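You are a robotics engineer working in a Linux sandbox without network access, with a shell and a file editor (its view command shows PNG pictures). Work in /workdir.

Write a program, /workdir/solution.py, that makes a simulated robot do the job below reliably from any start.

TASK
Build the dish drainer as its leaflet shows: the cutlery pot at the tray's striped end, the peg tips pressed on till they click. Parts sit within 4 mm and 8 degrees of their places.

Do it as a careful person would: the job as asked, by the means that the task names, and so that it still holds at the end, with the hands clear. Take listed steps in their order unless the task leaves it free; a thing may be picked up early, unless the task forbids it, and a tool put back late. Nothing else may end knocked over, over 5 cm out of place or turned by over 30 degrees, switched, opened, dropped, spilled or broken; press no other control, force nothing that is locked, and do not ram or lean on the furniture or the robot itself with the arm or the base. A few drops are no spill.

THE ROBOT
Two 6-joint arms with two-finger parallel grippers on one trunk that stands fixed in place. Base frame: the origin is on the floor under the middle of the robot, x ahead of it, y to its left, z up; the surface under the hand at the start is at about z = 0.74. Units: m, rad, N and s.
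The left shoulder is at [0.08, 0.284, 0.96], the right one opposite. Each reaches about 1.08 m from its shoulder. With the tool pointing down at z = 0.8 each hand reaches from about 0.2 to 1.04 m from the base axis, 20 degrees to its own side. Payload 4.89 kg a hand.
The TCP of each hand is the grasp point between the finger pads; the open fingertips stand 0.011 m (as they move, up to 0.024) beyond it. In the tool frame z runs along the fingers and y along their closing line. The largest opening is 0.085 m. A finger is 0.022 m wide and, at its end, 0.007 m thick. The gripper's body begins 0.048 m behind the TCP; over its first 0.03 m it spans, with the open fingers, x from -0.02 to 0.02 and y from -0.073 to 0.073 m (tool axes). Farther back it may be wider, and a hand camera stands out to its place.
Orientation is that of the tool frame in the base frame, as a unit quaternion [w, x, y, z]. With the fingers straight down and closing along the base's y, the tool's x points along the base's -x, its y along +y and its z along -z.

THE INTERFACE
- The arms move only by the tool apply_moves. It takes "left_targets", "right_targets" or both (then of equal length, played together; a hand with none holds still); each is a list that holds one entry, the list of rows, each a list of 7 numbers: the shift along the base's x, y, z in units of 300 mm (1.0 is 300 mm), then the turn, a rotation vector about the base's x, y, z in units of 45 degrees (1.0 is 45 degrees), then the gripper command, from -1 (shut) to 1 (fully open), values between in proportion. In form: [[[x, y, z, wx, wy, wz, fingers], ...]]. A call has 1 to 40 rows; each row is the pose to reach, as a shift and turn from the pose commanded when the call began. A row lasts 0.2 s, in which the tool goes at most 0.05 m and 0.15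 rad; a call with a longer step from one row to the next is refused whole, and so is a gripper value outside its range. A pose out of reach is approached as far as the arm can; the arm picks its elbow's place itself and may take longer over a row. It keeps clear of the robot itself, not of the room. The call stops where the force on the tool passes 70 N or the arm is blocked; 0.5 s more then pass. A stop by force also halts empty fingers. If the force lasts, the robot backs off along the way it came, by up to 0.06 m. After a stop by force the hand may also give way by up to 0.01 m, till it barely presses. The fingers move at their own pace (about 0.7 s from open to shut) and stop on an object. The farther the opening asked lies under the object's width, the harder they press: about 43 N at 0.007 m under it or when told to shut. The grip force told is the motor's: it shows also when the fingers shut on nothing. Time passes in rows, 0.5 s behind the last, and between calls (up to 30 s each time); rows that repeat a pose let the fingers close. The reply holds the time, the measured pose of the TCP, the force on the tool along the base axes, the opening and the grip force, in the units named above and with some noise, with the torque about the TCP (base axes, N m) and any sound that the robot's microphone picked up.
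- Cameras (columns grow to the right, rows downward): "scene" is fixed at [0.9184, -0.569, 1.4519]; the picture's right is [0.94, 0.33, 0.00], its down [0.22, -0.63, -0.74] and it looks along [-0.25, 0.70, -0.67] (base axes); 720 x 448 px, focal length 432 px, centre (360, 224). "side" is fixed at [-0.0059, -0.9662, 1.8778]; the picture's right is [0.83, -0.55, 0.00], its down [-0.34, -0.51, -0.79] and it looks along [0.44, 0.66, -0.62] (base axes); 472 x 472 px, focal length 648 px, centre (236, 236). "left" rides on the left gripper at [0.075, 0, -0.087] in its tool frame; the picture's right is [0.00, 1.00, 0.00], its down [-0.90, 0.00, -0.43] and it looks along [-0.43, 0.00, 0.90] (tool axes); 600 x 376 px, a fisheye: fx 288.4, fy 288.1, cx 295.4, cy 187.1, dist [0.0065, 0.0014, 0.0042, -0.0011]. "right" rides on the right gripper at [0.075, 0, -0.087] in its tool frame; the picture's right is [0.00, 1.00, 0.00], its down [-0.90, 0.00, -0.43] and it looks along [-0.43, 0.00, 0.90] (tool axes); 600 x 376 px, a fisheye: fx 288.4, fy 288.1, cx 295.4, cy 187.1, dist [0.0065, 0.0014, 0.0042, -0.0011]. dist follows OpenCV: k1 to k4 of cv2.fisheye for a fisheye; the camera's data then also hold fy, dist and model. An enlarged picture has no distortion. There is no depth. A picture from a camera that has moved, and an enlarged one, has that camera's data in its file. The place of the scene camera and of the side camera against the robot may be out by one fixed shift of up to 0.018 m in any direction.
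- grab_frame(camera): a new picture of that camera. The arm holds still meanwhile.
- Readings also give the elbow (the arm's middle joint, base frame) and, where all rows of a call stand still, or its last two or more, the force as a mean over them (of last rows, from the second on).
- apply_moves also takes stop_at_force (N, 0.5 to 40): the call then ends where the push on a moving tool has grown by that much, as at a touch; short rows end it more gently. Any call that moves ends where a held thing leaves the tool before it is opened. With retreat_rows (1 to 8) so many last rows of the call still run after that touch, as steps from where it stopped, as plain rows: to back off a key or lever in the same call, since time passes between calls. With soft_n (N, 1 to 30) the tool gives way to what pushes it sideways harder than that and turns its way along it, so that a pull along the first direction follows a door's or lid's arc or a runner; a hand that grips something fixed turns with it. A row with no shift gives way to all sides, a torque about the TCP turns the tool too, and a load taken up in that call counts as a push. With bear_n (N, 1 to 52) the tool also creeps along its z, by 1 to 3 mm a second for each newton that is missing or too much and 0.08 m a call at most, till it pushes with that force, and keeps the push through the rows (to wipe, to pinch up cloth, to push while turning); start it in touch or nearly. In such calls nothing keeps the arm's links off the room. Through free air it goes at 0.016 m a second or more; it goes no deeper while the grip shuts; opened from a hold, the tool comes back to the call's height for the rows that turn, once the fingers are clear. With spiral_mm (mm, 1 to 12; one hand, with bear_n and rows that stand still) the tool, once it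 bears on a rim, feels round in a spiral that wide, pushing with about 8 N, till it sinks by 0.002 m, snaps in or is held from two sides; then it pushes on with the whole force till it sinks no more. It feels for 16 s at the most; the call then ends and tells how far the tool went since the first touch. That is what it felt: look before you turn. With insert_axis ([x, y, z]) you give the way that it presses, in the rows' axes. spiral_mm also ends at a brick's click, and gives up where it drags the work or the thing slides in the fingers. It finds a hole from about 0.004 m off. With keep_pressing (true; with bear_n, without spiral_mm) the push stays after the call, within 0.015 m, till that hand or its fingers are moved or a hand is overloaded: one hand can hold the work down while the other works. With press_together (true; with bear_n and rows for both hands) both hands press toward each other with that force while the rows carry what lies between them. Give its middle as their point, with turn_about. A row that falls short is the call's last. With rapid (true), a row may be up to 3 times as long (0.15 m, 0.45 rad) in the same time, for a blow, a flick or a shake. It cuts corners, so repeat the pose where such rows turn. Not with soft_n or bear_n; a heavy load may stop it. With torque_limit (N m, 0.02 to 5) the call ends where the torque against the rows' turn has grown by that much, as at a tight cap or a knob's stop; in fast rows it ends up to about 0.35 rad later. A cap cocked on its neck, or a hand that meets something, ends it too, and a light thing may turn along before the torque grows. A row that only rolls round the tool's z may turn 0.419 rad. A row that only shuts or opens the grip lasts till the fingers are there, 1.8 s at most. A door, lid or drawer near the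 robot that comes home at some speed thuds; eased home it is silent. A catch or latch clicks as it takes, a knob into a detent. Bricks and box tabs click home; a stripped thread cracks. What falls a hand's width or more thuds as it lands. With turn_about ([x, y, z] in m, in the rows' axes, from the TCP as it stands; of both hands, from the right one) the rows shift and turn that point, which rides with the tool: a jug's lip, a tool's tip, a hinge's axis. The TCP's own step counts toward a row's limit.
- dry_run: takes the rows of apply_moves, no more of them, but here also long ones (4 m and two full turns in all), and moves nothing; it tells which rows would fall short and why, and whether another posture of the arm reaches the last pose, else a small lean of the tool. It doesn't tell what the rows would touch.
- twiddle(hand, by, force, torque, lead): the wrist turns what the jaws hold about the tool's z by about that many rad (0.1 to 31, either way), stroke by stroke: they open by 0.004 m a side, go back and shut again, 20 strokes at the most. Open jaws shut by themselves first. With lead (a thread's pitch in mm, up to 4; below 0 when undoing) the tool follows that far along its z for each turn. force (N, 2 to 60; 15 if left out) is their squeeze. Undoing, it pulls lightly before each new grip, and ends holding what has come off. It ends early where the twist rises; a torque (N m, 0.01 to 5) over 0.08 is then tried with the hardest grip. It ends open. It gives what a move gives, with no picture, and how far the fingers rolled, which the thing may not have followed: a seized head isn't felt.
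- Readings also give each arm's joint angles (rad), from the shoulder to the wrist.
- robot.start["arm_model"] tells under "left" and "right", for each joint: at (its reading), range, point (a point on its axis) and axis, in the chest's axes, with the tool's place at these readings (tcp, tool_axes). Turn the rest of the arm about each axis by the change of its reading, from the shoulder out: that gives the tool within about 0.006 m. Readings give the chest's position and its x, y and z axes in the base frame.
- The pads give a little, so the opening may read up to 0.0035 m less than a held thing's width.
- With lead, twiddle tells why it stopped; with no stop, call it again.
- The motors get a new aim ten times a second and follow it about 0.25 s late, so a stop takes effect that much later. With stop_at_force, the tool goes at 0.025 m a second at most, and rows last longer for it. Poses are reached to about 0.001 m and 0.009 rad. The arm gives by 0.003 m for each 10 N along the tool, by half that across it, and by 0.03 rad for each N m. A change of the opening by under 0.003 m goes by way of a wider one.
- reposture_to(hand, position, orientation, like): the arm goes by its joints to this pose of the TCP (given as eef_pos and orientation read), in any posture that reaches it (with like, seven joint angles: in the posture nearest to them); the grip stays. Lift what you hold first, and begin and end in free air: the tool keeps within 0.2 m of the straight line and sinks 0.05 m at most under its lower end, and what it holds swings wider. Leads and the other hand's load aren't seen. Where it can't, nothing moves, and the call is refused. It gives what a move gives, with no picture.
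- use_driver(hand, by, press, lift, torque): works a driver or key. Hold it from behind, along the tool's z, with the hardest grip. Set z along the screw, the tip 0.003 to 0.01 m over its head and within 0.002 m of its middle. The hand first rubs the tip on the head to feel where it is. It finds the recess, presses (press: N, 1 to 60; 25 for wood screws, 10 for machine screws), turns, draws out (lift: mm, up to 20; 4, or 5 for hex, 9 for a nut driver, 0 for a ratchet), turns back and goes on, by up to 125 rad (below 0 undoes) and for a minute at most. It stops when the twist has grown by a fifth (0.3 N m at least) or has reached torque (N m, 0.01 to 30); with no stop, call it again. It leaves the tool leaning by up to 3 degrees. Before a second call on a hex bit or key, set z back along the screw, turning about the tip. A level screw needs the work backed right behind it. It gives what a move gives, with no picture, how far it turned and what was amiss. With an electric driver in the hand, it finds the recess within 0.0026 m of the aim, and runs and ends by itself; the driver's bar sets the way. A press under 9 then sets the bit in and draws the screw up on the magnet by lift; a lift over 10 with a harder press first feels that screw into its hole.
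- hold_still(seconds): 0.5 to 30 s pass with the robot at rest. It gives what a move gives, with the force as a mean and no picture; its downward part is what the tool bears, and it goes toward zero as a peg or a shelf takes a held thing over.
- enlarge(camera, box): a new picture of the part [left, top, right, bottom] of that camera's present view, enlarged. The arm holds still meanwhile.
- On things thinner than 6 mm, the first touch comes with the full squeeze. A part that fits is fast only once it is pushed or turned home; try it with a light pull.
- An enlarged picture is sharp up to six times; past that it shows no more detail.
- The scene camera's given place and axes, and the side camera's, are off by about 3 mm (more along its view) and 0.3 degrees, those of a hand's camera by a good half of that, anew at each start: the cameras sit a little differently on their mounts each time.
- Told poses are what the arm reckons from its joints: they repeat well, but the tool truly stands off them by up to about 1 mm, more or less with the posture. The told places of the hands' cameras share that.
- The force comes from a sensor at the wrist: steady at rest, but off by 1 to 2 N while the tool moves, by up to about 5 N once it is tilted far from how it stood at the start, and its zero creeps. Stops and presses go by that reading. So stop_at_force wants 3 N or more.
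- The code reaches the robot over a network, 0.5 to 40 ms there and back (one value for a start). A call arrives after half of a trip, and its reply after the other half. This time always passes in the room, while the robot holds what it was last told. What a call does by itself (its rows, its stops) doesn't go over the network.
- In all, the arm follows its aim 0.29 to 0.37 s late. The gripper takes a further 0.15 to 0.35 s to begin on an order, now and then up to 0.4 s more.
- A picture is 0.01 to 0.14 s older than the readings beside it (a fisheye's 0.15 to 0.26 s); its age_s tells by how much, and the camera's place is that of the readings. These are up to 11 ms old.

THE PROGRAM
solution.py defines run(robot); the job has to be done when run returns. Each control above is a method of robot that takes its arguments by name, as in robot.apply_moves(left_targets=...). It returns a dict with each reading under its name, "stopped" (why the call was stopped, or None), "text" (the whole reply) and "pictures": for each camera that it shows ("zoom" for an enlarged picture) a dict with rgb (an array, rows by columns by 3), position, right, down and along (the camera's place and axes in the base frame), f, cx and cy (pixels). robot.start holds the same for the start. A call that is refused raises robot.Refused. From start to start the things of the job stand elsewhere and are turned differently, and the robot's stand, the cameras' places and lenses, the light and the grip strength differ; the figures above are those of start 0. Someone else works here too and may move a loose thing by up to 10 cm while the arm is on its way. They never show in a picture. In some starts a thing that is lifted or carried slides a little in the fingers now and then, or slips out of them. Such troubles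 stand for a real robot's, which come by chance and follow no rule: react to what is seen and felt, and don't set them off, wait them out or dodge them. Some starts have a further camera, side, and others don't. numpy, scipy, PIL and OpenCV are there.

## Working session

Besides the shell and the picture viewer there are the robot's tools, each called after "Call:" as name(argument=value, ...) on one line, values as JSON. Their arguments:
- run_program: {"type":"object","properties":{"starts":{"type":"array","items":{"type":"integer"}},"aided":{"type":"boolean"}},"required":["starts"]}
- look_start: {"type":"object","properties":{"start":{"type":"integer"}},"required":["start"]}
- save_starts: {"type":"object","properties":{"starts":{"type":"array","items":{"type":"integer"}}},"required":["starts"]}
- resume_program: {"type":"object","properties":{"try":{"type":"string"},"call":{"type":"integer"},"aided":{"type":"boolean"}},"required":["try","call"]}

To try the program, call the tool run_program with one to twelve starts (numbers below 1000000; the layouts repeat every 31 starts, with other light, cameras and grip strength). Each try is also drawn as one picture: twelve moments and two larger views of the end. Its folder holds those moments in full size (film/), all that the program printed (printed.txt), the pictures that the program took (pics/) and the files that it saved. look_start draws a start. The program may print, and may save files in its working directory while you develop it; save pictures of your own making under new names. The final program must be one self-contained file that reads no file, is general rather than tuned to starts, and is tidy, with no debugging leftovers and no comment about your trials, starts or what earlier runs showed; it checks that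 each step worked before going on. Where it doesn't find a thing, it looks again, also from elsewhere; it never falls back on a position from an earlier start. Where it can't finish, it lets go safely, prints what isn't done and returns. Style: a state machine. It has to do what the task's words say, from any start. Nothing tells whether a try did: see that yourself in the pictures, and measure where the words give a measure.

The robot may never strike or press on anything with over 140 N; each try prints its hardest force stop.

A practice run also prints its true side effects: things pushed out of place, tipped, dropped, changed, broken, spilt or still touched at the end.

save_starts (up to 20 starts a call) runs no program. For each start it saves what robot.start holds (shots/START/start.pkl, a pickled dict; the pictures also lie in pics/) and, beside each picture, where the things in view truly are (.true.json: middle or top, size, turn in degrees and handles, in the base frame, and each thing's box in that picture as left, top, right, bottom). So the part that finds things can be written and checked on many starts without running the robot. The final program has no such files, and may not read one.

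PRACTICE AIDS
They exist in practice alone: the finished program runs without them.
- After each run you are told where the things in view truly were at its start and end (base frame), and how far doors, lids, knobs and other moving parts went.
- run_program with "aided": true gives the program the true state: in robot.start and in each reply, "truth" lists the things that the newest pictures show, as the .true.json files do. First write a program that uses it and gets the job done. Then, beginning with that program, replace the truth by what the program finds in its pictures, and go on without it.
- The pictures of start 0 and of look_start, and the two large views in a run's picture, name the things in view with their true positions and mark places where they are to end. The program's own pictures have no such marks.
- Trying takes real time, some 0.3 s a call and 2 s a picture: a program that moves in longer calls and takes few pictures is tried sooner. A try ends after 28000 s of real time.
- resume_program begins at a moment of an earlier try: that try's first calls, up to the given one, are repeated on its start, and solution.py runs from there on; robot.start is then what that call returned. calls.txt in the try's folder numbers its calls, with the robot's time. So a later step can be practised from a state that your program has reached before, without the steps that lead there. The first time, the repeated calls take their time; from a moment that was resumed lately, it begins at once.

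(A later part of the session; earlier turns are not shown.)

```bash
cd /workdir && cat src/10_geometry.py src/20_shapes.py
```

```text
"""Build the dish drainer in the order of its leaflet.

The left hand lays the bearers and the rails; the right hand sets the long pegs, the pot, the
tips, the divider and the short pegs. Parts are found by fitting their outlines to the edges in
the hand cameras' pictures. The state machine is the class Job at the end of the file.
"""
import itertools
import re
from collections import namedtuple
from functools import cached_property, lru_cache

import cv2
import numpy as np
from numpy.linalg import inv, norm
from scipy.spatial.transform import Rotation

MM = 0.001
DEG = np.pi / 180
X, Y, Z = np.eye(3)
DICE = np.random.default_rng(0)


# ------------------------------------------------------------------------------------ geometry

def unit(v):
    return v / (norm(v, axis=-1, keepdims=True) + 1e-12)


def dot(a, b):
    return (a * b).sum(-1)


def ramp(v, zero, one):
    return np.clip((v - zero) / (one - zero), 0, 1)


def span(half, step):
    """Evenly spaced values from -half to half, with 0 among them."""
    n = int(round(half / step))
    return np.arange(-n, n + 1) * step


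def pose(place=(0, 0, 0), turn=(0, 0, 0)):
    """The 4 x 4 frame at a place, turned by a rotation vector; stacks give stacks."""
    place, turn = np.broadcast_arrays(np.asarray(place, float), np.asarray(turn, float))
    frame = np.zeros(place.shape[:-1] + (4, 4))
    frame[..., :3, :3] = Rotation.from_rotvec(turn.copy()).as_matrix()
    frame[..., :3, 3] = place
    frame[..., 3, 3] = 1
    return frame


def axes_pose(place, x, y, z):
    return np.vstack([np.column_stack([x, y, z, place]), [0, 0, 0, 1]])


def rotate(frame, vectors):
    return vectors @ np.swapaxes(frame[..., :3, :3], -1, -2)


def apply(frame, points):
    shift = frame[..., :3, 3]
    return rotate(frame, points) + (shift[:, None] if frame.ndim == 3 else shift)


def shifted(frame, shift):
    return pose(shift) @ frame


def turned(frame, turn, about):
    return pose(about, turn) @ pose(-about) @ frame


def turn_between(start, end):
    return Rotation.from_matrix(end[:3, :3] @ start[:3, :3].T).as_rotvec()


def angle(a, b):
    return np.arccos(np.clip(a @ b, -1, 1))


def grid(middle, half_x, half_y, step):
    return middle + np.stack(np.meshgrid(span(half_x, step), span(half_y, step), 0), -1).reshape(-1, 3)


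def box_points(box, step):
    """Points on the surface of a box, which is given by its low and its high corner."""
    counts = np.maximum(2, np.ceil((box[1] - box[0]) / step).astype(int) + 1)
    cells = np.indices(counts).reshape(3, -1).T
    cells = cells[((cells == 0) | (cells == counts - 1)).any(1)]
    return box[0] + cells / (counts - 1) * (box[1] - box[0])


def box_distance(points, boxes):
    """The signed distance of each point from the nearest of the boxes."""
    out = np.maximum(boxes[:, None, 0] - points, points - boxes[:, None, 1])
    return (norm(np.maximum(out, 0), axis=2) + np.minimum(out.max(2), 0)).min(0)


def behind_boxes(points, eye, boxes, grow):
    """Whether the boxes, grown on all sides, hide each point from the eye."""
    way = eye - points
    way = np.where(abs(way) < 1e-9, 1e-9, way)
    low, high = (boxes[:, None, 0] - grow - points) / way, (boxes[:, None, 1] + grow - points) / way
    enter, leave = np.minimum(low, high).max(2), np.maximum(low, high).min(2)
    return ((enter < leave) & (leave > 0) & (enter < 1)).any(0)
# ------------------------------------------------------------------------------------- the kit

Grip = namedtuple("Grip", "centre axis width opening cost")
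FINGER_ROOM = 13


class Shape:
    """The edges, the bulk and the grips of a kind of part. It is drawn in mm and kept in m.

    A row of edges holds a point, the edge's direction, the normals of its two faces, the signed
    radius of a rounded edge, and whether the edge shows also inside the part's outline.
    """

    def __init__(self, name, colour=None, round_=False):
        self.name, self.colour, self.round = name, colour, round_
        self.edges = np.zeros((0, 14))
        self.boxes = np.zeros((0, 2, 3))
        self.skin = np.zeros((0, 3))
        self.coloured = np.zeros((0, 3))
        self.grips = []
        self.flips = [np.eye(4)]
        self.rests = [np.eye(4)]
        self.brinks = []

    @cached_property
    def centre(self):
        return (self.skin.min(0) + self.skin.max(0)) / 2

    @cached_property
    def size(self):
        return np.ptp(self.skin, axis=0)

    @cached_property
    def slender(self):
        return self.size[2] > 3 * self.size[:2].min()

    @cached_property
    def safe_rests(self):
        return self.rests[1:2] if self.slender else self.rests

    @cached_property
    def fine_skin(self):
        return np.vstack([box_points(box, 2.5 * MM) for box in self.boxes])

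    @cached_property
    def corners(self):
        return np.vstack([box_points(box, 1.0) for box in self.boxes])

    @cached_property
    def symmetries(self):
        spins = pose(turn=np.outer(np.arange(24 if self.round else 1) * 15 * DEG, Z))
        return [flip @ spin for flip in self.flips for spin in spins]

    def add(self, points, along, face_a, face_b, radius=0, crease=True):
        rows = np.zeros((len(points), 14))
        rows[:, 0:3], rows[:, 3:6], rows[:, 6:9], rows[:, 9:12] = points * MM, along, face_a, face_b
        rows[:, 12], rows[:, 13] = radius * MM, crease
        self.edges = np.vstack([self.edges, rows])
        if radius > 0:
            self.add(points, along, face_a, face_b, -radius, crease)

    def line(self, start, end, face_a, face_b, step, **style):
        start, way = np.array(start, float), np.subtract(end, start)
        n = int(round(norm(way) / step))
        self.add(start + np.outer((np.arange(n) + 0.5) / max(n, 1), way), unit(way), face_a, face_b, **style)

    def ring(self, centre, half_x, half_y, corner, faces, step, **style):
        """A level rounded rectangle; its faces' normals rise from outward by these degrees."""
        for quarter, signs in enumerate([(1, 1), (-1, 1), (-1, -1), (1, -1)]):
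            def normals(out):
                return [np.cos(rise * DEG) * out + np.sin(rise * DEG) * Z for rise in faces]
            hub = np.array([(half_x - corner) * signs[0], (half_y - corner) * signs[1], 0])
            n = int(round(corner * np.pi / 2 / step))
            turns = (quarter + (np.arange(n) + 0.5) / max(n, 1)) * np.pi / 2
            out = np.column_stack([np.cos(turns), np.sin(turns), 0 * turns])
            self.add(centre + hub + corner * out, np.cross(Z, out), *normals(out), **style)
            out = [X, Y, -X, -Y][quarter]
            along, end = np.cross(Z, out), centre + hub + corner * out
            self.line(end - 2 * (hub @ along) * along, end, *normals(out), step, **style)

    def prism(self, profile, near, far, step):
        """An anticlockwise outline in x and z, drawn out along y from near to far."""
        corners = np.array([(x, 0, z) for x, z in profile], float)
        sides = np.cross(Y, unit(np.roll(corners, -1, 0) - corners))
        for i, corner in enumerate(corners):
            for y, cap in ((near, -Y), (far, Y)):
                self.line(corners[i - 1] + y * Y, corner + y * Y, sides[i - 1], cap, step)
            self.line(corner + near * Y, corner + far * Y, sides[i - 1], sides[i], step / 2,
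                      crease=sides[i - 1] @ sides[i] < 0.8 and sides[i - 1, 2] * sides[i, 2] < 0.5)

    def box(self, xs, ys, zs):
        box = np.sort(np.array([xs, ys, zs], float).T, axis=0) * MM
        self.boxes = np.concatenate([self.boxes, box[None]])
        self.skin = np.vstack([self.skin, box_points(box, 11 * MM)])

    def paint(self, xs, ys, zs):
        self.coloured = np.vstack([self.coloured, np.array(list(itertools.product(xs, ys, zs))) * MM])

    def grip(self, centre, axis, width, cost=0.0):
        """Fingers may shut here along the axis; on a round part, along any line across it."""
        self.grips.append(Grip(np.array(centre) * MM, axis, width * MM, min(width + FINGER_ROOM, 85) * MM, cost))

    def flip(self, axis):
        return turned(np.eye(4), np.pi * axis, self.centre)

    def same_when_flipped(self, axis):
        self.flips.append(self.flip(axis))

    def may_lie(self, *quarter_turns):
        self.rests += [self.set_down(pose(turn=turn * np.pi / 2)) for turn in quarter_turns]

    def rolls_over(self, axis, *degrees):
        """Set on an edge at these angles from upright, the part falls onto its next face."""
        self.brinks += [pose(turn=side * roll * DEG * axis) for roll in degrees for side in (-1, 1)]

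    def fallen(self, frame):
        """The frame in which the part comes to lie when it is let go on its lowest edge."""
        up = max((rotate(frame @ like, rest[2, :3]) for rest in self.rests for like in self.symmetries), key=Z.dot)
        corners = apply(frame, self.corners)
        return turned(frame, unit(np.cross(up, Z)) * angle(up, Z), corners[corners[:, 2].argmin()])

    def set_down(self, frame):
        """The frame, shifted so that the part's middle is over the origin and its foot at z = 0."""
        middle = apply(frame, self.centre)
        return shifted(frame, [-middle[0], -middle[1], -apply(frame, self.skin)[:, 2].min()])


TRAY_FLOOR, RAIL_SEAT, RAIL_HEIGHT, HOLE_DEPTH = 4, 16, 26, 16
BEARER_AT, RAIL_AT, LONG_HOLE, SHORT_HOLES = 105, 50, 45, (-30, -75, -120)
POT_HOLE, POT_FLOOR, TIP_DEPTH = -47, 6, 11


def tray_shape():
    s = Shape("tray", "teal")
    s.ring((134, 0, TRAY_FLOOR + 0.3), 8, 70, 0, (90, 90), 4)
    s.edges = s.edges[s.edges[:, 0] < 141 * MM]
    s.ring((0, 0, 12.5), 148.5, 93.5, 10.5, (90, 0), 6, radius=1.5)
    s.ring((0, 0, 6), 144, 89, 6, (0, -90), 6, radius=6)
    s.box((-144, 144), (-89, 89), (0, TRAY_FLOOR))
    for side in (-1, 1):
        s.box((147 * side, 150 * side), (-85, 85), (5, 13))
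        s.box((-140, 140), (92 * side, 95 * side), (5, 13))
        s.grip((148.5 * side, 0, 15), X, 4)
        s.grip((0, 93.5 * side, 15), Y, 4)
    s.paint([134], [0, -28, 28, -14, 14, -62, 62], [TRAY_FLOOR])
    return s


def bearer_shape():
    s = Shape("bearer", "dark")
    notch = [(14.9, 28), (13.4, 26.5), (13.4, 18), (-13.4, 18), (-13.4, 26.5), (-14.9, 28)]
    notches = [(at + x, z) for at in (RAIL_AT, -RAIL_AT) for x, z in notch]
    s.prism([(-89, 0), (89, 0), (89, 26.5), (87.5, 28), *notches, (-87.5, 28), (-89, 26.5)], -11, 11, 5)
    s.box((-89, 89), (-11, 11), (0, 18))
    for xs in ((-89, -63.4), (-36.6, 36.6), (63.4, 89)):
        s.box(xs, (-11, 11), (0, 27.5))
    s.paint([0, -82, 82, -50, 50, -25, 25], [0, -5, 5], [13])
    for x in (0, -20, 20):
        s.grip((x, 0, 19), Y, 22, abs(x) / 25)
    for z, cost in ((27.5, 1.5), (30.5, 1.7), (32, 2)):
        s.grip((0, 0, z), X, 73.2, cost)
    s.grip((0, 0, 1), Y, 22, 3)
    for side in (-1, 1):
        s.grip((0, 10 * side, 14), Z, 28, 3)
    s.same_when_flipped(Z)
    s.may_lie(X, 2 * X)
    s.rolls_over(X, 135)
    return s


def rail_shape():
    s = Shape("rail", "light")
    notch = [(-12.9, 0), (-11.4, 1.5), (-11.4, 6), (11.4, 6), (11.4, 1.5), (12.9, 0)]
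    notches = [(at + x, z) for at in (-BEARER_AT, BEARER_AT) for x, z in notch]
    s.prism([(-140, 0), *notches, (140, 0), (140, RAIL_HEIGHT), (-140, RAIL_HEIGHT)], -13, 13, 6)
    for x in (LONG_HOLE, *SHORT_HOLES):
        s.ring((x, 0, RAIL_HEIGHT), 6.2, 6.2, 6.2, (90, 90), 1.6)
    s.box((-140, 140), (-13, 13), (6, RAIL_HEIGHT))
    for xs in ((-140, -117), (-93, 93), (117, 140)):
        s.box(xs, (-13, 13), (0, 8))
    s.paint([0, -134, 134, -98, 98, -52, 70], [0, -6, 6], [18])
    for x in (0, -15, 15):
        s.grip((x, 0, 15), Y, 26, abs(x) / 10)
    s.grip((0, 0, 0), Y, 26, 3)
    for side in (-1, 1):
        s.grip((0, 13 * side, 13), Z, 26, 3)
    s.may_lie(X, -X, 2 * X)
    s.rolls_over(X, 36, 126)
    return s


def peg_shape(name, colour, length):
    s = Shape(name, colour, round_=True)
    for z, r, faces in ((0, 4.5, (-90, -45)), (1.5, 6, (-45, 0)), (length - 1.5, 6, (0, 45)), (length, 4.5, (45, 90))):
        s.ring((0, 0, z), r, r, r, faces, 1.2, crease=r < 6)
    s.line((0, 0, 2), (0, 0, length - 2), 0 * Z, 0 * Z, 2.5, radius=6)
    s.box((-6, 6), (-6, 6), (0, length))
    s.paint([0], [0], length * np.array([0.5, 0.07, 0.93, 0.2, 0.8, 0.35, 0.65]))
    for z, cost in ((12, 0), (length - 12, 0), (25, 1), (length - 25, 1), (length / 2, 3)):
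        s.grip((0, 0, z), None, 12, cost)
    s.same_when_flipped(X)
    s.may_lie(Y)
    return s


def pot_shape():
    s = Shape("pot", "teal")
    s.prism([(-62, 0), (-29, 0), (-29, POT_FLOOR), (-62, POT_FLOOR)], -62, 62, 7)
    s.edges = s.edges[s.edges[:, 0] < -30 * MM]
    s.ring((0, 0, 85), 29, 62, 8, (90, 0), 4, crease=False)
    s.ring((0, 0, 85), 26, 59, 5, (90, 180), 4, crease=False)
    s.line((29, -54, 0), (29, 54, 0), X, -Z, 5)
    for side in (-1, 1):
        s.ring((POT_HOLE, RAIL_AT * side, POT_FLOOR), 7, 7, 7, (90, 90), 1.6)
        for x in (-12, 0, 12):
            s.ring((x, 32 * side, POT_FLOOR + 0.3), 2, 15, 0, (90, 90), 4)
        for end in (-1, 1):
            s.line((21 * end, 54 * side, 8), (21 * end, 54 * side, 80), end * X, side * Y, 5, radius=8)
        s.box((26 * side, 29 * side), (-57, 57), (0, 84))
        s.box((-24, 24), (59 * side, 62 * side), (0, 84))
        for end in (-1, 1):
            s.box((19 * side, 26 * side), (2.6 * end, 5 * end), (POT_FLOOR, 78))
    s.box((-62, 26), (-62, 62), (0, POT_FLOOR))
    s.paint([0, -20, 20], [0, -52, 52], [45, 78])
    s.paint([-48], [-28, 0, 28], [3])
    s.grip((0, 0, 71), X, 58)
    for side in (-1, 1):
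        s.grip((0, 46 * side, 42), X, 58, 4)
        s.grip((0, 60.5 * side, 74), Y, 3, 5)
        s.grip((27.5 * side, 22 * side, 74), X, 3, 5)
    s.grip((-48, 0, 3), Z, POT_FLOOR, 4)
    s.may_lie(X, -X, Y, -Y * 1.24, 2 * X)
    s.rolls_over(X, 40)
    s.rolls_over(Y, 38)
    return s


def tip_shape():
    s = Shape("tip", "teal", round_=True)
    for z, r, faces in ((0, 7.2, (-90, -90)), (0.8, 10.1, (-90, 0)), (14, 10.1, (0, 24)), (18.6, 8.05, (24, 90))):
        s.ring((0, 0, z), r, r, r, faces, 1.2, crease=faces != (0, 24))
    s.line((0, 0, 1), (0, 0, 14), 0 * Z, 0 * Z, 1.5, radius=10.1)
    s.box((-10, 10), (-10, 10), (0, 19))
    s.paint([0, -3, 3], [0, -3, 3], [10])
    s.grip((0, 0, 10), None, 20)
    s.grip((0, 0, 9.5), Z, 19, 6)
    s.may_lie(Y, 2 * X)
    return s


def divider_shape(step=3):
    s = Shape("divider", "white")
    half = [(22, 0), (25, 4), (25, 92), (24.2, 95), (22, 97.2), (19, 98)]
    s.prism(half + [(-x, z) for x, z in half[::-1]], -2, 2, step)
    s.box((-25, 25), (-2, 2), (5, 93))
    s.box((-20, 20), (-2, 2), (0, 98))
    s.paint([0, -18, 18], [0], [49, 8, 90])
    for side in (-1, 1):
        s.grip((0, 0, 49 + 39 * side), Y, 4)
        s.grip((0, 0, 49 + 39 * side), X, 50, 3)
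        s.grip((0, 0, 49 + 15 * side), X, 50, 3)
        for z in (10, 49, 88):
            s.grip((19 * side, 0, z), Y, 4, 3)
    s.same_when_flipped(Z)
    s.may_lie(X, Y)
    s.brinks = [pose(turn=roll * DEG * X) @ pose(turn=spin * DEG * Y) for roll in (-50, 50) for spin in (0, 90, 180, 270)]
    return s


def divider_corner(x, z):
    """A corner of the divider in fine detail: the upper ones are round, the lower ones are cut."""
    s = divider_shape(0.6)
    s.edges = s.edges[(abs(s.edges[:, [0, 2]] / MM - (x, z)) < 10).all(1)]
    s.edges[:, 13] = False
    return s


TRAY, BEARER, RAIL, POT = tray_shape(), bearer_shape(), rail_shape(), pot_shape()
TIP, DIVIDER = tip_shape(), divider_shape()
DIVIDER_CORNERS = [divider_corner(x, z) for x in (-25, 25) for z in (0, 98)]
SHORT_PEG, LONG_PEG = peg_shape("short peg", "light", 80), peg_shape("long peg", "dark", 125)
SOCKETS = [(LONG_PEG if x == 50 else SHORT_PEG, pose((x * MM, y * MM, 4 * MM)))
           for x in (-100, -50, 0, 50) for y in (-24, 24)] + [(DIVIDER, pose((105 * MM, 0, 4 * MM), np.pi / 2 * Z))]


def block_shape():
    """The block in which the pegs and the divider come."""
    s = Shape("peg block", "wood")
    s.prism([(-120, 0), (125, 0), (125, 22), (-120, 22)], -42, 42, 8)
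    for xs in ((-120, 102.5), (107.5, 125)):
        s.box(xs, (-42, 42), (0, 22))
    s.paint([0, -112, 80, -60], [0, -29, 29], [18])
    return s


def leaflet_shape():
    """The leaflet's board, which leans back from its lower edge."""
    s = Shape("leaflet")
    s.prism([(0, 0), (4, 0), (163, 254), (159, 254)], -210, 210, 10)
    for step in range(20):
        s.box((8 * step, 8 * step + 8), (-210, 210), (12.7 * step, 12.7 * step + 10))
    return s


BLOCK, LEAFLET = block_shape(), leaflet_shape()


def fingertip(opening):
    """How far the fingertips stand beyond the TCP."""
    return np.sqrt(0.0571 ** 2 - (opening / 2 - 0.0056) ** 2) - 0.0336


def pads_shape(opening):
    s = Shape("finger pads")
    gap, tip = opening / 2 / MM, fingertip(opening) / MM
    half = [(11, tip - 37.4), (11, tip - 3.9), (9.67, tip - 1.33), (7.1, tip)]
    for side in (-1, 1):
        s.prism(half + [(-x, z) for x, z in half[::-1]], *sorted((side * gap, side * (gap + 6.6))), 1.5)
        s.line((11, side * (gap + 1.57), tip - 37), (11, side * (gap + 1.57), tip - 4), X, X, 1.5)
        s.box((-11, 11), (side * gap, side * (gap + 6.6)), (tip - 37.4, tip - 2))
    return s


FINGER_BOXES = 12


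@lru_cache(None)
def hand_shape(opening):
    """The gripper in the tool frame: the fingers with their links, then the wrist and the camera."""
    s = Shape("hand")
    gap, tip = opening / 2 / MM, fingertip(opening) / MM
    for side in (-1, 1):
        s.box((-11, 11), (side * gap, side * (gap + 7)), (tip - 38, tip - 2))
        s.box((-9, 9), (side * gap, side * (gap + 7)), (tip - 6, tip))
        s.box((-8, 8), (side * gap, side * (gap + 13.5)), (tip - 40, tip - 6))
        s.box((-16, 16), (side * gap, side * (gap + 26)), (tip - 58, tip - 40))
        s.box((-9, 9), (side * gap, side * (gap + 37)), (tip - 76, tip - 55))
        s.box((-19, 19), (0, side * (62 + gap / 4)), (-100, -48))
    s.box((-35, 35), (-35, 35), (-200, -100))
    s.box((38, 95), (-15, 15), (-127, -84))
    s.box((-58, -34), (-17, 17), (-124, -84))
    return s


class Body:
    """A thing in the room, where it was last seen, and the body on which it rides, if any."""

    def __init__(self, shape, frame, base=None):
        self.shape, self.frame, self.base = shape, frame, base
        self.tried_picks = []

    @property
    def centre(self):
        return apply(self.frame, self.shape.centre)

    @property
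    def skin(self):
        return apply(self.frame, self.shape.skin)

    def moved(self, motion):
        return Body(self.shape, motion @ self.frame)

    def doubles(self, others):
        """Whether this is one of the other bodies over again."""
        return any(other.shape is self.shape and norm(other.centre - self.centre) < 0.015 for other in others)

    def distance(self, points):
        return box_distance(apply(inv(self.frame), points), self.shape.boxes)

    def hides(self, points, eye, grow):
        back = inv(self.frame)
        return behind_boxes(apply(back, points), apply(back, eye), self.shape.boxes, grow)
```

```bash
cd /workdir && cat src/30_vision.py src/40_arms.py
```

```text
# -------------------------------------------------------------------------------------- vision

Fit = namedtuple("Fit", "motion share seen")


def camera_frame(picture):
    axes = Rotation.from_matrix(np.column_stack([picture[k] for k in ("right", "down", "along")]))
    return pose(picture["position"], axes.as_rotvec())


def project(lens, points):
    """The pixel (column, row) of each point, which is given in the camera's axes."""
    x, y, z = np.moveaxis(points.astype(np.float32), -1, 0)
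    if lens.get("model") == "fisheye":
        off_axis = np.hypot(x, y) + 1e-9
        t = np.arctan2(off_axis, z)
        k, tt = [float(v) for v in lens["dist"]], t * t
        scale = t * (1 + tt * (k[0] + tt * (k[1] + tt * (k[2] + tt * k[3])))) / off_axis
    else:
        scale = 1 / np.maximum(z, 1e-3)
    return (lens["cx"] - 0.5 + lens["f"] * scale * x, lens["cy"] - 0.5 + lens.get("fy", lens["f"]) * scale * y)


class View:
    """A picture with its camera's frame, and the part of it that the fingers leave free."""

    def __init__(self, picture, frame, covers=()):
        self.lens, self.frame, self.eye = picture, frame, frame[:3, 3]
        self.rgb = picture["rgb"].astype(np.float32)
        self.contrast = self.rgb @ np.float32([[0.33, 1, 0.5], [0.34, -1, 0.5], [0.33, 0, -1]])
        blind = np.zeros(self.rgb.shape[:2], np.uint8)
        for cover in covers:
            outline = np.clip(np.column_stack(self.pixels(cover)), -9000, 9000).astype(np.int32)
            cv2.fillConvexPoly(blind, cv2.convexHull(outline), 1)
        if picture.get("model") == "fisheye":
            blind[cv2.blur(self.rgb, (3, 3)).max(2) < 8] = 1
        blind[[0, -1]] = blind[:, [0, -1]] = 1
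        self.free = cv2.dilate(blind, np.ones((7, 7), np.uint8)) == 0
        self.maps, self.depth, self.familiar = {}, np.full((1, 1), 9.0), np.full((1, 1), False)

    def pixels(self, points):
        return project(self.lens, (points - self.eye) @ self.frame[:3, :3])

    def pixel_size(self, points):
        return norm(points - self.eye, axis=-1) / self.lens["f"]

    def cells(self, image, u, v):
        """Where these pixels lie in a map of this picture, of whatever size."""
        (rows, columns), (height, width) = image.shape[:2], self.free.shape
        return (np.clip((v + 0.5) * (rows / height), 0, rows - 1).astype(np.int32),
                np.clip((u + 0.5) * (columns / width), 0, columns - 1).astype(np.int32))

    def read(self, image, u, v):
        return image[self.cells(image, u, v)]

    def depth_of(self, bodies):
        """How far the sight reaches at each pixel before one of the bodies ends it."""
        depth = np.full(np.array(self.free.shape) // 3, 9, np.float32)
        for points in (apply(body.frame, body.shape.fine_skin) for body in bodies):
            np.minimum.at(depth, self.cells(depth, *self.pixels(points)), norm(points - self.eye, axis=1))
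        return cv2.morphologyEx(depth, cv2.MORPH_OPEN, np.ones((3, 3), np.uint8))

    def expect(self, bodies, colour):
        """Note what the known bodies hide, and where they are of a colour themselves."""
        alike = [body for body in bodies if body.shape.colour in (colour, None) or (body.shape, colour) == (TRAY, "white")]
        self.depth = self.depth_of(bodies) + 10 * MM
        self.familiar = cv2.dilate(np.uint8(self.depth_of(alike) < np.minimum(self.depth, 8)), None) > 0

    def colour_map(self, colour):
        """How much each pixel is of this colour, with the table taken for grey."""
        if colour not in self.maps:
            r, g, b = np.moveaxis(np.log(cv2.GaussianBlur(self.rgb, (0, 0), 0.8) + 8), 2, 0)
            red, yellow = r - g, g - b
            grey = (np.hypot(red, yellow) < 0.2) & (g > 4.4)
            if grey.mean() > 0.03:
                red, yellow, g = red - np.median(red[grey]), yellow - np.median(yellow[grey]), g - np.median(g[grey])
            hue, chroma = np.arctan2(yellow, red) / DEG, np.hypot(red, yellow)
            wood = ramp(chroma, 0.1, 0.2) * ramp(hue, 5, 15) * ramp(hue, 92, 80)
            pale = np.maximum(ramp(g, 0, 0.2), 0.85 * ramp(red + yellow, 0.035, 0.075) * ramp(g, -0.35, -0.2))
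            self.maps.update(wood=wood, light=wood * ramp(hue, 45, 54), dark=wood * ramp(hue, 56, 48),
                             teal=ramp(-red, 0.1, 0.22), white=pale * ramp(chroma, 0.25, 0.15))
        return self.maps[colour]

    def edge_map(self, shrink):
        """Edges of the shrunken picture as complex numbers: strength, and twice the direction."""
        if shrink not in self.maps:
            small = cv2.resize(self.contrast, None, fx=1 / shrink, fy=1 / shrink, interpolation=cv2.INTER_AREA)
            down, right = np.gradient(cv2.GaussianBlur(small, (0, 0), 0.7), axis=(0, 1))
            parts = np.dstack([(down ** 2 - right ** 2).sum(2), (-2 * down * right).sum(2)])
            parts = cv2.GaussianBlur(parts / ((down ** 2 + right ** 2).sum(2)[..., None] + 36), (0, 0), 1.0)
            self.maps[shrink] = parts[..., 0] + 1j * parts[..., 1]
        return self.maps[shrink]


def blend(views, points, value, unseen):
    """A value at each point, as the mean over the views that show it; near views count most."""
    total, weights = unseen * 1e-3, 1e-3
    for view in views:
        u, v = view.pixels(points)
        squared = ((points - view.eye) ** 2).sum(-1)
        weight = (view.read(view.free, u, v) & (squared < view.read(view.depth, u, v) ** 2)) / squared ** 3
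        total, weights = total + weight * value(view, u, v), weights + weight
    return total / weights


def colour_at(views, points, colour, rises, unseen=0.5):
    """How much of a colour shows at each point, or at the best of these heights above it."""
    def amount(view, u, v):
        return view.read(view.colour_map(colour), u, v)
    return np.max([blend(views, points + rise * Z, amount, unseen) for rise in rises], 0)


def news_at(views, points, colour):
    """How much of a colour shows at each point that no known body accounts for."""
    def amount(view, u, v):
        return view.read(view.colour_map(colour), u, v) * ~view.read(view.familiar, u, v)
    return blend(views, points, amount, 0)


def outline(body, eye):
    """The edge points that a body shows to the eye: places, directions along and across them."""
    edges = body.shape.edges
    points = apply(body.frame, edges[:, :3])
    along, face_a, face_b = (rotate(body.frame, edges[:, i:i + 3]) for i in (3, 6, 9))
    radius, crease = edges[:, 12], edges[:, 13] > 0
    to_eye = unit(eye - points)
    across = unit(np.cross(along, to_eye))
    bulge = across * radius[:, None]
    points = points + bulge
    sees_a, sees_b = dot(face_a, to_eye) > 0.04, dot(face_b, to_eye) > 0.04
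    on_arc = np.minimum(dot(bulge, face_a), dot(bulge, face_b)) >= -0.05 * abs(radius)
    shown = np.where(radius != 0, on_arc, np.where(crease, sees_a | sees_b, sees_a ^ sees_b))
    shown &= abs(dot(along, to_eye)) < 0.985
    if not body.shape.round:
        shown &= ~body.hides(points, eye, -0.6 * MM)
    return points[shown], along[shown], across[shown]


def visible_edges(view, bodies, others=()):
    """The outlines of the bodies, as far as they are in the picture and nothing hides them."""
    outlines = [outline(body, view.eye) for body in bodies]
    owner = np.concatenate([np.full(len(points), i) for i, (points, _, _) in enumerate(outlines)])
    points, along, across = (np.concatenate(column) for column in zip(*outlines))
    shown = view.read(view.free, *view.pixels(points))
    for i, body in enumerate([*bodies, *(other for other in others if other not in bodies)]):
        exposed = shown & (owner != i)
        shown[exposed] = ~body.hides(points[exposed], view.eye, 0.5 * MM)
    return points[shown], along[shown], across[shown]


def nearby_edges(view, points, along, across, reach):
    """Offsets across each model edge at which the picture has an edge, and the edges' strengths."""
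    step = np.maximum(0.6 * view.pixel_size(points), reach / 14)
    ticks = np.arange(-18, 19)
    line = points[:, None] + (ticks * step[:, None])[..., None] * across[:, None]
    profile = 0
    for side in (-2, -1, 0, 1, 2):
        u, v = view.pixels(line + (side * step)[:, None, None] * along[:, None])
        profile = profile + cv2.remap(view.contrast, np.float32(u), np.float32(v), cv2.INTER_LINEAR) / 5
    slope = norm(np.gradient(cv2.GaussianBlur(profile, (7, 1), 1.0), axis=1), axis=2)
    before, here, after = slope[:, :-2], slope[:, 1:-1], slope[:, 2:]
    peak = (here > before) & (here >= after) & view.read(view.free, u, v)[:, 1:-1]
    fraction = np.clip(0.5 * (before - after) / np.minimum(before + after - 2 * here, -1e-6), -0.5, 0.5)
    faint = np.maximum(2.0, 0.2 * here.max(1, keepdims=True))
    return (ticks[1:-1] + fraction) * step[:, None], peak * here ** 2 / (here ** 2 + faint ** 2)


def fit(views, bodies, loose, others=(), axes=None, reaches=(4 * MM, 2 * MM, 1 * MM)):
    """The common motion that lays the bodies' edges on those of the pictures.

    loose tells how far they may be off: three shifts along and three turns about the axes of a
    frame. The result also has the share of the edge points that found an edge, and their number.
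    """
    axes = pose(bodies[0].centre) if axes is None else axes
    stiffness, moved, motion = np.diag(1 / np.square(loose)), np.zeros(6), np.eye(4)
    for reach in reaches:
        about, found = apply(motion, axes[:3, 3]), []
        for view in views:
            points, along, across = visible_edges(view, [body.moved(motion) for body in bodies],
                                                  [other for other in others if other not in bodies])
            if len(points):
                lever = np.hstack([across @ axes[:3, :3], np.cross(points - about, across) @ axes[:3, :3]])
                found.append((lever, view.pixel_size(points), *nearby_edges(view, points, along, across, reach)))
        if not found:
            return Fit(motion, 0.0, 0)
        lever, pixel, offsets, strengths = (np.concatenate(column) for column in zip(*found))
        rows, step = np.arange(len(lever)), np.zeros(6)
        for narrowing in (0.7, 0.55, 0.4, 0.3, 0.25, 0.2):
            width = np.maximum(narrowing * reach, 0.8 * pixel)
            appeal = strengths * np.exp(-0.5 * ((offsets - (lever @ step)[:, None]) / width[:, None]) ** 2)
            best = appeal.argmax(1)
            weighted = lever.T * appeal[rows, best] / (0.3 * MM + pixel) ** 2
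            step = np.linalg.solve(weighted @ lever + stiffness, weighted @ offsets[rows, best] - stiffness @ moved)
        motion = shifted(turned(motion, rotate(axes, step[3:]), about), rotate(axes, step[:3]))
        moved += step
    near = abs(offsets[rows, best] - lever @ step) < 0.25 * MM + pixel
    return Fit(motion, np.average(near & (strengths[rows, best] > 0.4), weights=pixel ** -3), len(rows))


def best_fit(views, bodies, starts, loose, others=(), **options):
    """The best of the fits that begin with each of several motions."""
    others = [other for other in others if other not in bodies]
    best = Fit(np.eye(4), 0.0, 0)
    for start in starts:
        found = fit(views, [body.moved(start) for body in bodies], loose, others, **options)
        if found.share > best.share and found.seen > 20:
            best = found._replace(motion=found.motion @ start)
    return best


def looseness(shifts, turns):
    return np.r_[np.multiply(shifts, MM), np.multiply(turns, DEG)]


ON_TABLE = looseness((10, 10, 0.3), (0.005, 0.005, 8))
TUMBLED = looseness((5, 5, 2), (2.5, 2.5, 8))
IN_SEAT = looseness((1, 1, 0.2), (0.01, 0.01, 1))
IN_HOLE = looseness((0.2, 0.2, 0.2), (1, 1, 0.01))
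IN_SOCKET = looseness((0.5, 0.5, 0.2), (2.5, 2.5, 0.01))
IN_HAND = looseness((4, 0.2, 4), (0.2, 4, 0.2))
SWUNG = looseness((4, 1, 4), (3, 4, 0.5))
BETWEEN_VIEWS = looseness((0.5, 0.5, 0.5), (0.01, 0.01, 0.01))


def edge_scores(views, body, motions, tolerance):
    """For each motion of a body, how well its outline falls on edges of the pictures."""
    points, along, _ = outline(body, body.centre + 9 * (rotate(body.frame, Y) if body.shape is DIVIDER else Z))
    some = np.linspace(0, len(points) - 1, 64).astype(int)
    places = apply(motions, body.centre[None])
    shrink = {view: max(1, int(tolerance / view.pixel_size(places).min())) for view in views}
    scores = []
    for chunk in np.array_split(motions, len(motions) // 2000 + 1):
        def agreement(view, u, v):
            u2, v2 = view.pixels(apply(chunk, points[some] + along[some] * MM))
            way = (u2 - u) + 1j * (v2 - v) + 1e-9
            return (view.read(view.edge_map(shrink[view]), u, v) * way.conj() / way).real
        scores.append(blend(views, apply(chunk, points[some]), agreement, 0.15).mean(1))
    return np.concatenate(scores)


def coloured_motions(views, body, places, rises, others):
    """The motions, each to one of the places, after which a body lies where its colour shows."""
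    marks, colour = apply(body.frame, body.shape.coloured), body.shape.colour
    pivot = marks[0] * (1, 1, 0)
    places = places[colour_at(views, places + marks[0] - pivot, colour, rises, 0) > 0.45]
    for other in others:
        places = places[other.distance(places + marks[0] - pivot + rises[-1] * Z) > 0]
    radius = norm((body.skin - pivot)[:, :2], axis=1).max()
    count = 1 if body.shape.round and abs(body.frame[2, 2]) > 0.9 else int(radius / MM)
    turns = pose(turn=np.outer(np.arange(count) * 2 * np.pi / count, Z)) @ pose(-pivot)
    at, turn = np.indices((len(places), count), np.int32).reshape(2, -1)
    missing = np.zeros(len(at))
    for i, mark in enumerate(apply(turns, marks).swapaxes(0, 1)):
        missing += 1 - colour_at(views, places[at] + mark[turn], colour, rises)
        kept = missing < 0.4 + 0.25 * (i + 1)
        at, turn, missing = at[kept], turn[kept], missing[kept]
    best = np.argsort(missing)[:12000 * len(rises)]
    return pose(places[at[best]]) @ turns[turn[best]] if len(best) else np.zeros((0, 4, 4))
# ------------------------------------------------------------------------------------ the arms

SHOULDER = np.array([0.06, 0.42, 0.96])
UPPER_ARM, FOREARM, WRIST_OFFSET, WRIST_LINK, TOOL_LENGTH = 0.425, 0.392, 0.134, 0.1, 0.242
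FULL_STRETCH, ARM_RADIUS, WIDE_OPEN = 0.805, 0.075, 0.085


class Setback(Exception):
    """A step has not worked out."""


class Posture:
    """How an arm stands for a tool frame, or for each of a stack; the right mirrors the left."""

    def __init__(self, side, tools, spare):
        mirror = np.array([1, side, 1])
        place, x, z = (tools[..., :3, i] * mirror for i in (3, 0, 2))
        wrist = place - TOOL_LENGTH * z - SHOULDER
        offset = WRIST_OFFSET / np.maximum(norm(wrist[..., :2], axis=-1), WRIST_OFFSET)
        pan = np.arctan2(wrist[..., 1], wrist[..., 0]) + np.arcsin(offset)
        outward = np.stack([np.cos(pan), np.sin(pan), 0 * pan], -1)
        sideways = np.cross(Z, outward)
        link = unit(np.cross(z, sideways))
        end = wrist - WRIST_LINK * link + WRIST_OFFSET * sideways
        self.stretch = norm(end, axis=-1)
        bend = np.arccos(np.clip((self.stretch ** 2 - UPPER_ARM ** 2 - FOREARM ** 2) / (2 * UPPER_ARM * FOREARM), -1, 1))
        lean = (np.arctan2(dot(end, outward), end[..., 2])
                - np.arctan2(FOREARM * np.sin(bend), UPPER_ARM + FOREARM * np.cos(bend)))
        pitch = lean + bend + np.arctan2(link[..., 2], dot(link, outward))
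        elbow = UPPER_ARM * (np.sin(lean)[..., None] * outward + np.cos(lean)[..., None] * Z)
        self.roll = np.arctan2(dot(np.cross(link, x), z), -dot(link, x))
        self.outward = outward * mirror
        self.leftmost = (side * (np.stack([elbow, end, wrist])[..., 1] + SHOULDER[1])).max(0) + ARM_RADIUS
        self.possible = ((self.stretch < FULL_STRETCH + 0.008 * (1 - spare)) & (self.stretch > 0.2) & (offset < 0.55)
                         & (abs(self.roll) < 3.0 - 0.1 * spare) & (abs(dot(z, sideways)) < 0.93 - 0.05 * spare)
                         & (abs(pitch - 2.2) < 1.5 - 0.1 * spare) & (z[..., 2] < -0.35 - 0.1 * spare))


def downward(place, pitch=0.0):
    """A tool frame with the fingers down, or pitched ahead, and the camera on the robot's side."""
    return pose(place, np.multiply.outer(np.pi - pitch, Y))


def in_steps(frames, step):
    """The way from the first frame through the others, in steps of limited shift and turn."""
    way = []
    for start, end in zip(frames, frames[1:]):
        shift, turn = end[:3, 3] - start[:3, 3], turn_between(start, end)
        n = int(max(norm(shift), 0.32 * norm(turn)) / step) + 1
        way += [shifted(turned(start, turn * k / n, start[:3, 3]), shift * k / n) for k in range(1, n + 1)]
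    return np.array(way)


class Hand:
    """An arm with its gripper and camera, and the part that it holds."""

    def __init__(self, robot, name, side):
        self.robot, self.name, self.side = robot, name, side
        self.opening = WIDE_OPEN
        self.load = self.hold = self.held_width = None
        self.clicked = False
        self.note(robot.start)
        self.lens = robot.grab_frame(camera=name)["pictures"][name]
        self.mount = inv(self.tool) @ camera_frame(self.lens)

    def note(self, reply):
        w, x, y, z = reply[self.name + "_orientation"]
        self.tool = pose(reply[self.name + "_eef_pos"], Rotation.from_quat([x, y, z, w]).as_rotvec())
        self.width, self.stopped, self.text = reply[self.name + "_grip_width"], reply.get("stopped"), reply.get("text", "")
        self.clicked |= bool(re.search("heard.*(snap|click)", self.text))
        if self.load:
            self.load.frame = self.tool @ self.hold

    @property
    def shape(self):
        return hand_shape(round(max(self.width, self.opening), 3))

    @property
    def bodies(self):
        """The gripper and its load, in the tool frame."""
        return [Body(self.shape, np.eye(4))] + ([Body(self.load.shape, self.hold)] if self.load else [])

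    @property
    def corners(self):
        return np.vstack([apply(body.frame, body.shape.corners) for body in self.bodies])

    @property
    def dropped(self):
        return self.load is not None and self.width < 0.55 * self.held_width

    def posture(self, tools, spare=1):
        return Posture(self.side, tools, spare)

    def play(self, tools, **options):
        """Go through the tool frames, a row for each. Tell whether the last one was reached."""
        for chunk in (tools[first:first + 22] for first in range(0, len(tools), 22)):
            rows = [np.r_[(tool - self.tool)[:3, 3] / 0.3, turn_between(self.tool, tool) / (45 * DEG),
                          2 * self.opening / WIDE_OPEN - 1].tolist() for tool in chunk]
            self.note(self.robot.apply_moves(**{self.name + "_targets": [rows]}, **options))
            if self.dropped:
                raise Setback("the %s has slipped out of the fingers" % self.load.shape.name)
            if self.stopped or ("out of reach" in self.text and norm((chunk[-1] - self.tool)[:3, 3]) > 5 * MM):
                return False
        return True

    def follow(self, *tools, step=0.044):
        if not self.play([*in_steps([self.tool, *tools], step), *[tools[-1]] * 3]):
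            raise Setback("the %s arm was stopped: %s" % (self.name, self.stopped or "out of reach"))

    def feel_to(self, tool, force, step=4 * MM):
        """Go slowly to a tool frame. Tell whether nothing pushed back with this force on the way."""
        return self.play(in_steps([self.tool, tool], step), stop_at_force=force)

    def press_down(self, force):
        self.play([self.tool] * 4, bear_n=force, insert_axis=[0, 0, -1])

    def height_over(self, tool):
        return self.tool[2, 3] - tool[2, 3]

    def open_to(self, opening):
        self.opening, self.load = min(opening, WIDE_OPEN), None
        self.play([self.tool] * 4)

    def carries(self, part):
        """From now on the part, where it is, goes with the hand."""
        self.load, self.hold, self.held_width = part, inv(self.tool) @ part.frame, self.width

    def let_go(self, room=FINGER_ROOM):
        """Open the fingers by so many mm, if they are shut, and draw them back."""
        self.open_to(self.opening or self.width + room * MM)
        self.play(in_steps([self.tool, *[self.tool @ pose(-STANDOFF * Z)] * 4], 0.02))

    def sweep(self, goal):
        """Tool frames from here to the goal, in which the wrist rolls the way its range allows."""
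        start = self.tool
        tilt = unit(np.cross(start[:3, 2], goal[:3, 2])) * angle(start[:3, 2], goal[:3, 2])
        shift, (first, last) = (goal - start)[:3, 3], self.posture(np.array([start, goal])).roll
        turn = max(abs(last - first), norm(turn_between(start, goal)))
        share = np.linspace(0, 1, int(max(norm(shift) / 0.036, turn / 0.11)) + 2)
        frames = pose(start[:3, 3] + np.outer(share, shift), np.outer(share, tilt)) @ shifted(start, -start[:3, 3])
        excess = self.posture(frames).roll - (first + share * (last - first))
        return frames @ pose(turn=np.outer(self.side * excess, Z))

    def pixels(self, tool, points):
        return np.column_stack(project(self.lens, apply(inv(tool @ self.mount), points)))

    def sees(self, tool, points):
        """Which of the points the camera would see from a tool frame, past the fingers and the load."""
        pixels, size = self.pixels(tool, points), np.array(self.lens["rgb"].shape[1::-1])
        local, eye = apply(inv(tool), points), self.mount[:3, 3]
        seen = (abs(pixels - size / 2) < size / 2 - 12).all(1)
        seen &= ~behind_boxes(local, eye, self.shape.boxes[:FINGER_BOXES], 1 * MM)
        if self.load:
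            seen &= ~Body(self.load.shape, self.hold).hides(local, eye, 0)
        return seen

    def picture(self, points=None):
        """The whole picture, or the part of it round the points, enlarged."""
        if points is None:
            return self.robot.grab_frame(camera=self.name)["pictures"][self.name]
        size = np.array(self.lens["rgb"].shape[1::-1])
        pixels = np.clip(self.pixels(self.tool, points), 0, size)
        side = int(np.clip(np.ptp(pixels, axis=0).max() + 40, 110, size[1]))
        corner = np.clip((pixels.min(0) + pixels.max(0) - side) / 2, 0, size - side).astype(int)
        return self.robot.enlarge(camera=self.name, box=np.r_[corner, corner + side].tolist())["pictures"]["zoom"]

    def view(self, points=None):
        fingers = [apply(self.tool, box_points(box, 12 * MM)) for box in self.shape.boxes[:FINGER_BOXES]]
        return View(self.picture(points), self.tool @ self.mount, fingers)

    def calibrate(self):
        """Learn from the finger pads in its picture how the camera truly sits on the hand."""
        corrections, eye = [], pose(self.mount[:3, 3])
        for opening in (0.04, 0.06, WIDE_OPEN):
            self.open_to(opening)
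            pads = Body(pads_shape((opening + self.width) / 2), np.eye(4))
            views = [View(self.picture(apply(self.tool, pads.skin)), self.mount)]
            starts = pose([(x, y, 0) for x in span(3 * MM, 1.5 * MM) for y in span(3 * MM, 1.5 * MM)])
            found = best_fit(views, [pads], starts, looseness((5, 5, 5), (0.2, 0.2, 0.2)), axes=eye,
                             reaches=(2 * MM, 1 * MM, 0.7 * MM))
            if found.share > 0.65:
                corrections.append(np.r_[found.motion[:3, 3], turn_between(np.eye(4), found.motion)])
        if corrections:
            self.mount = inv(pose(*np.mean(corrections, 0).reshape(2, 3))) @ self.mount
        return bool(corrections)
```

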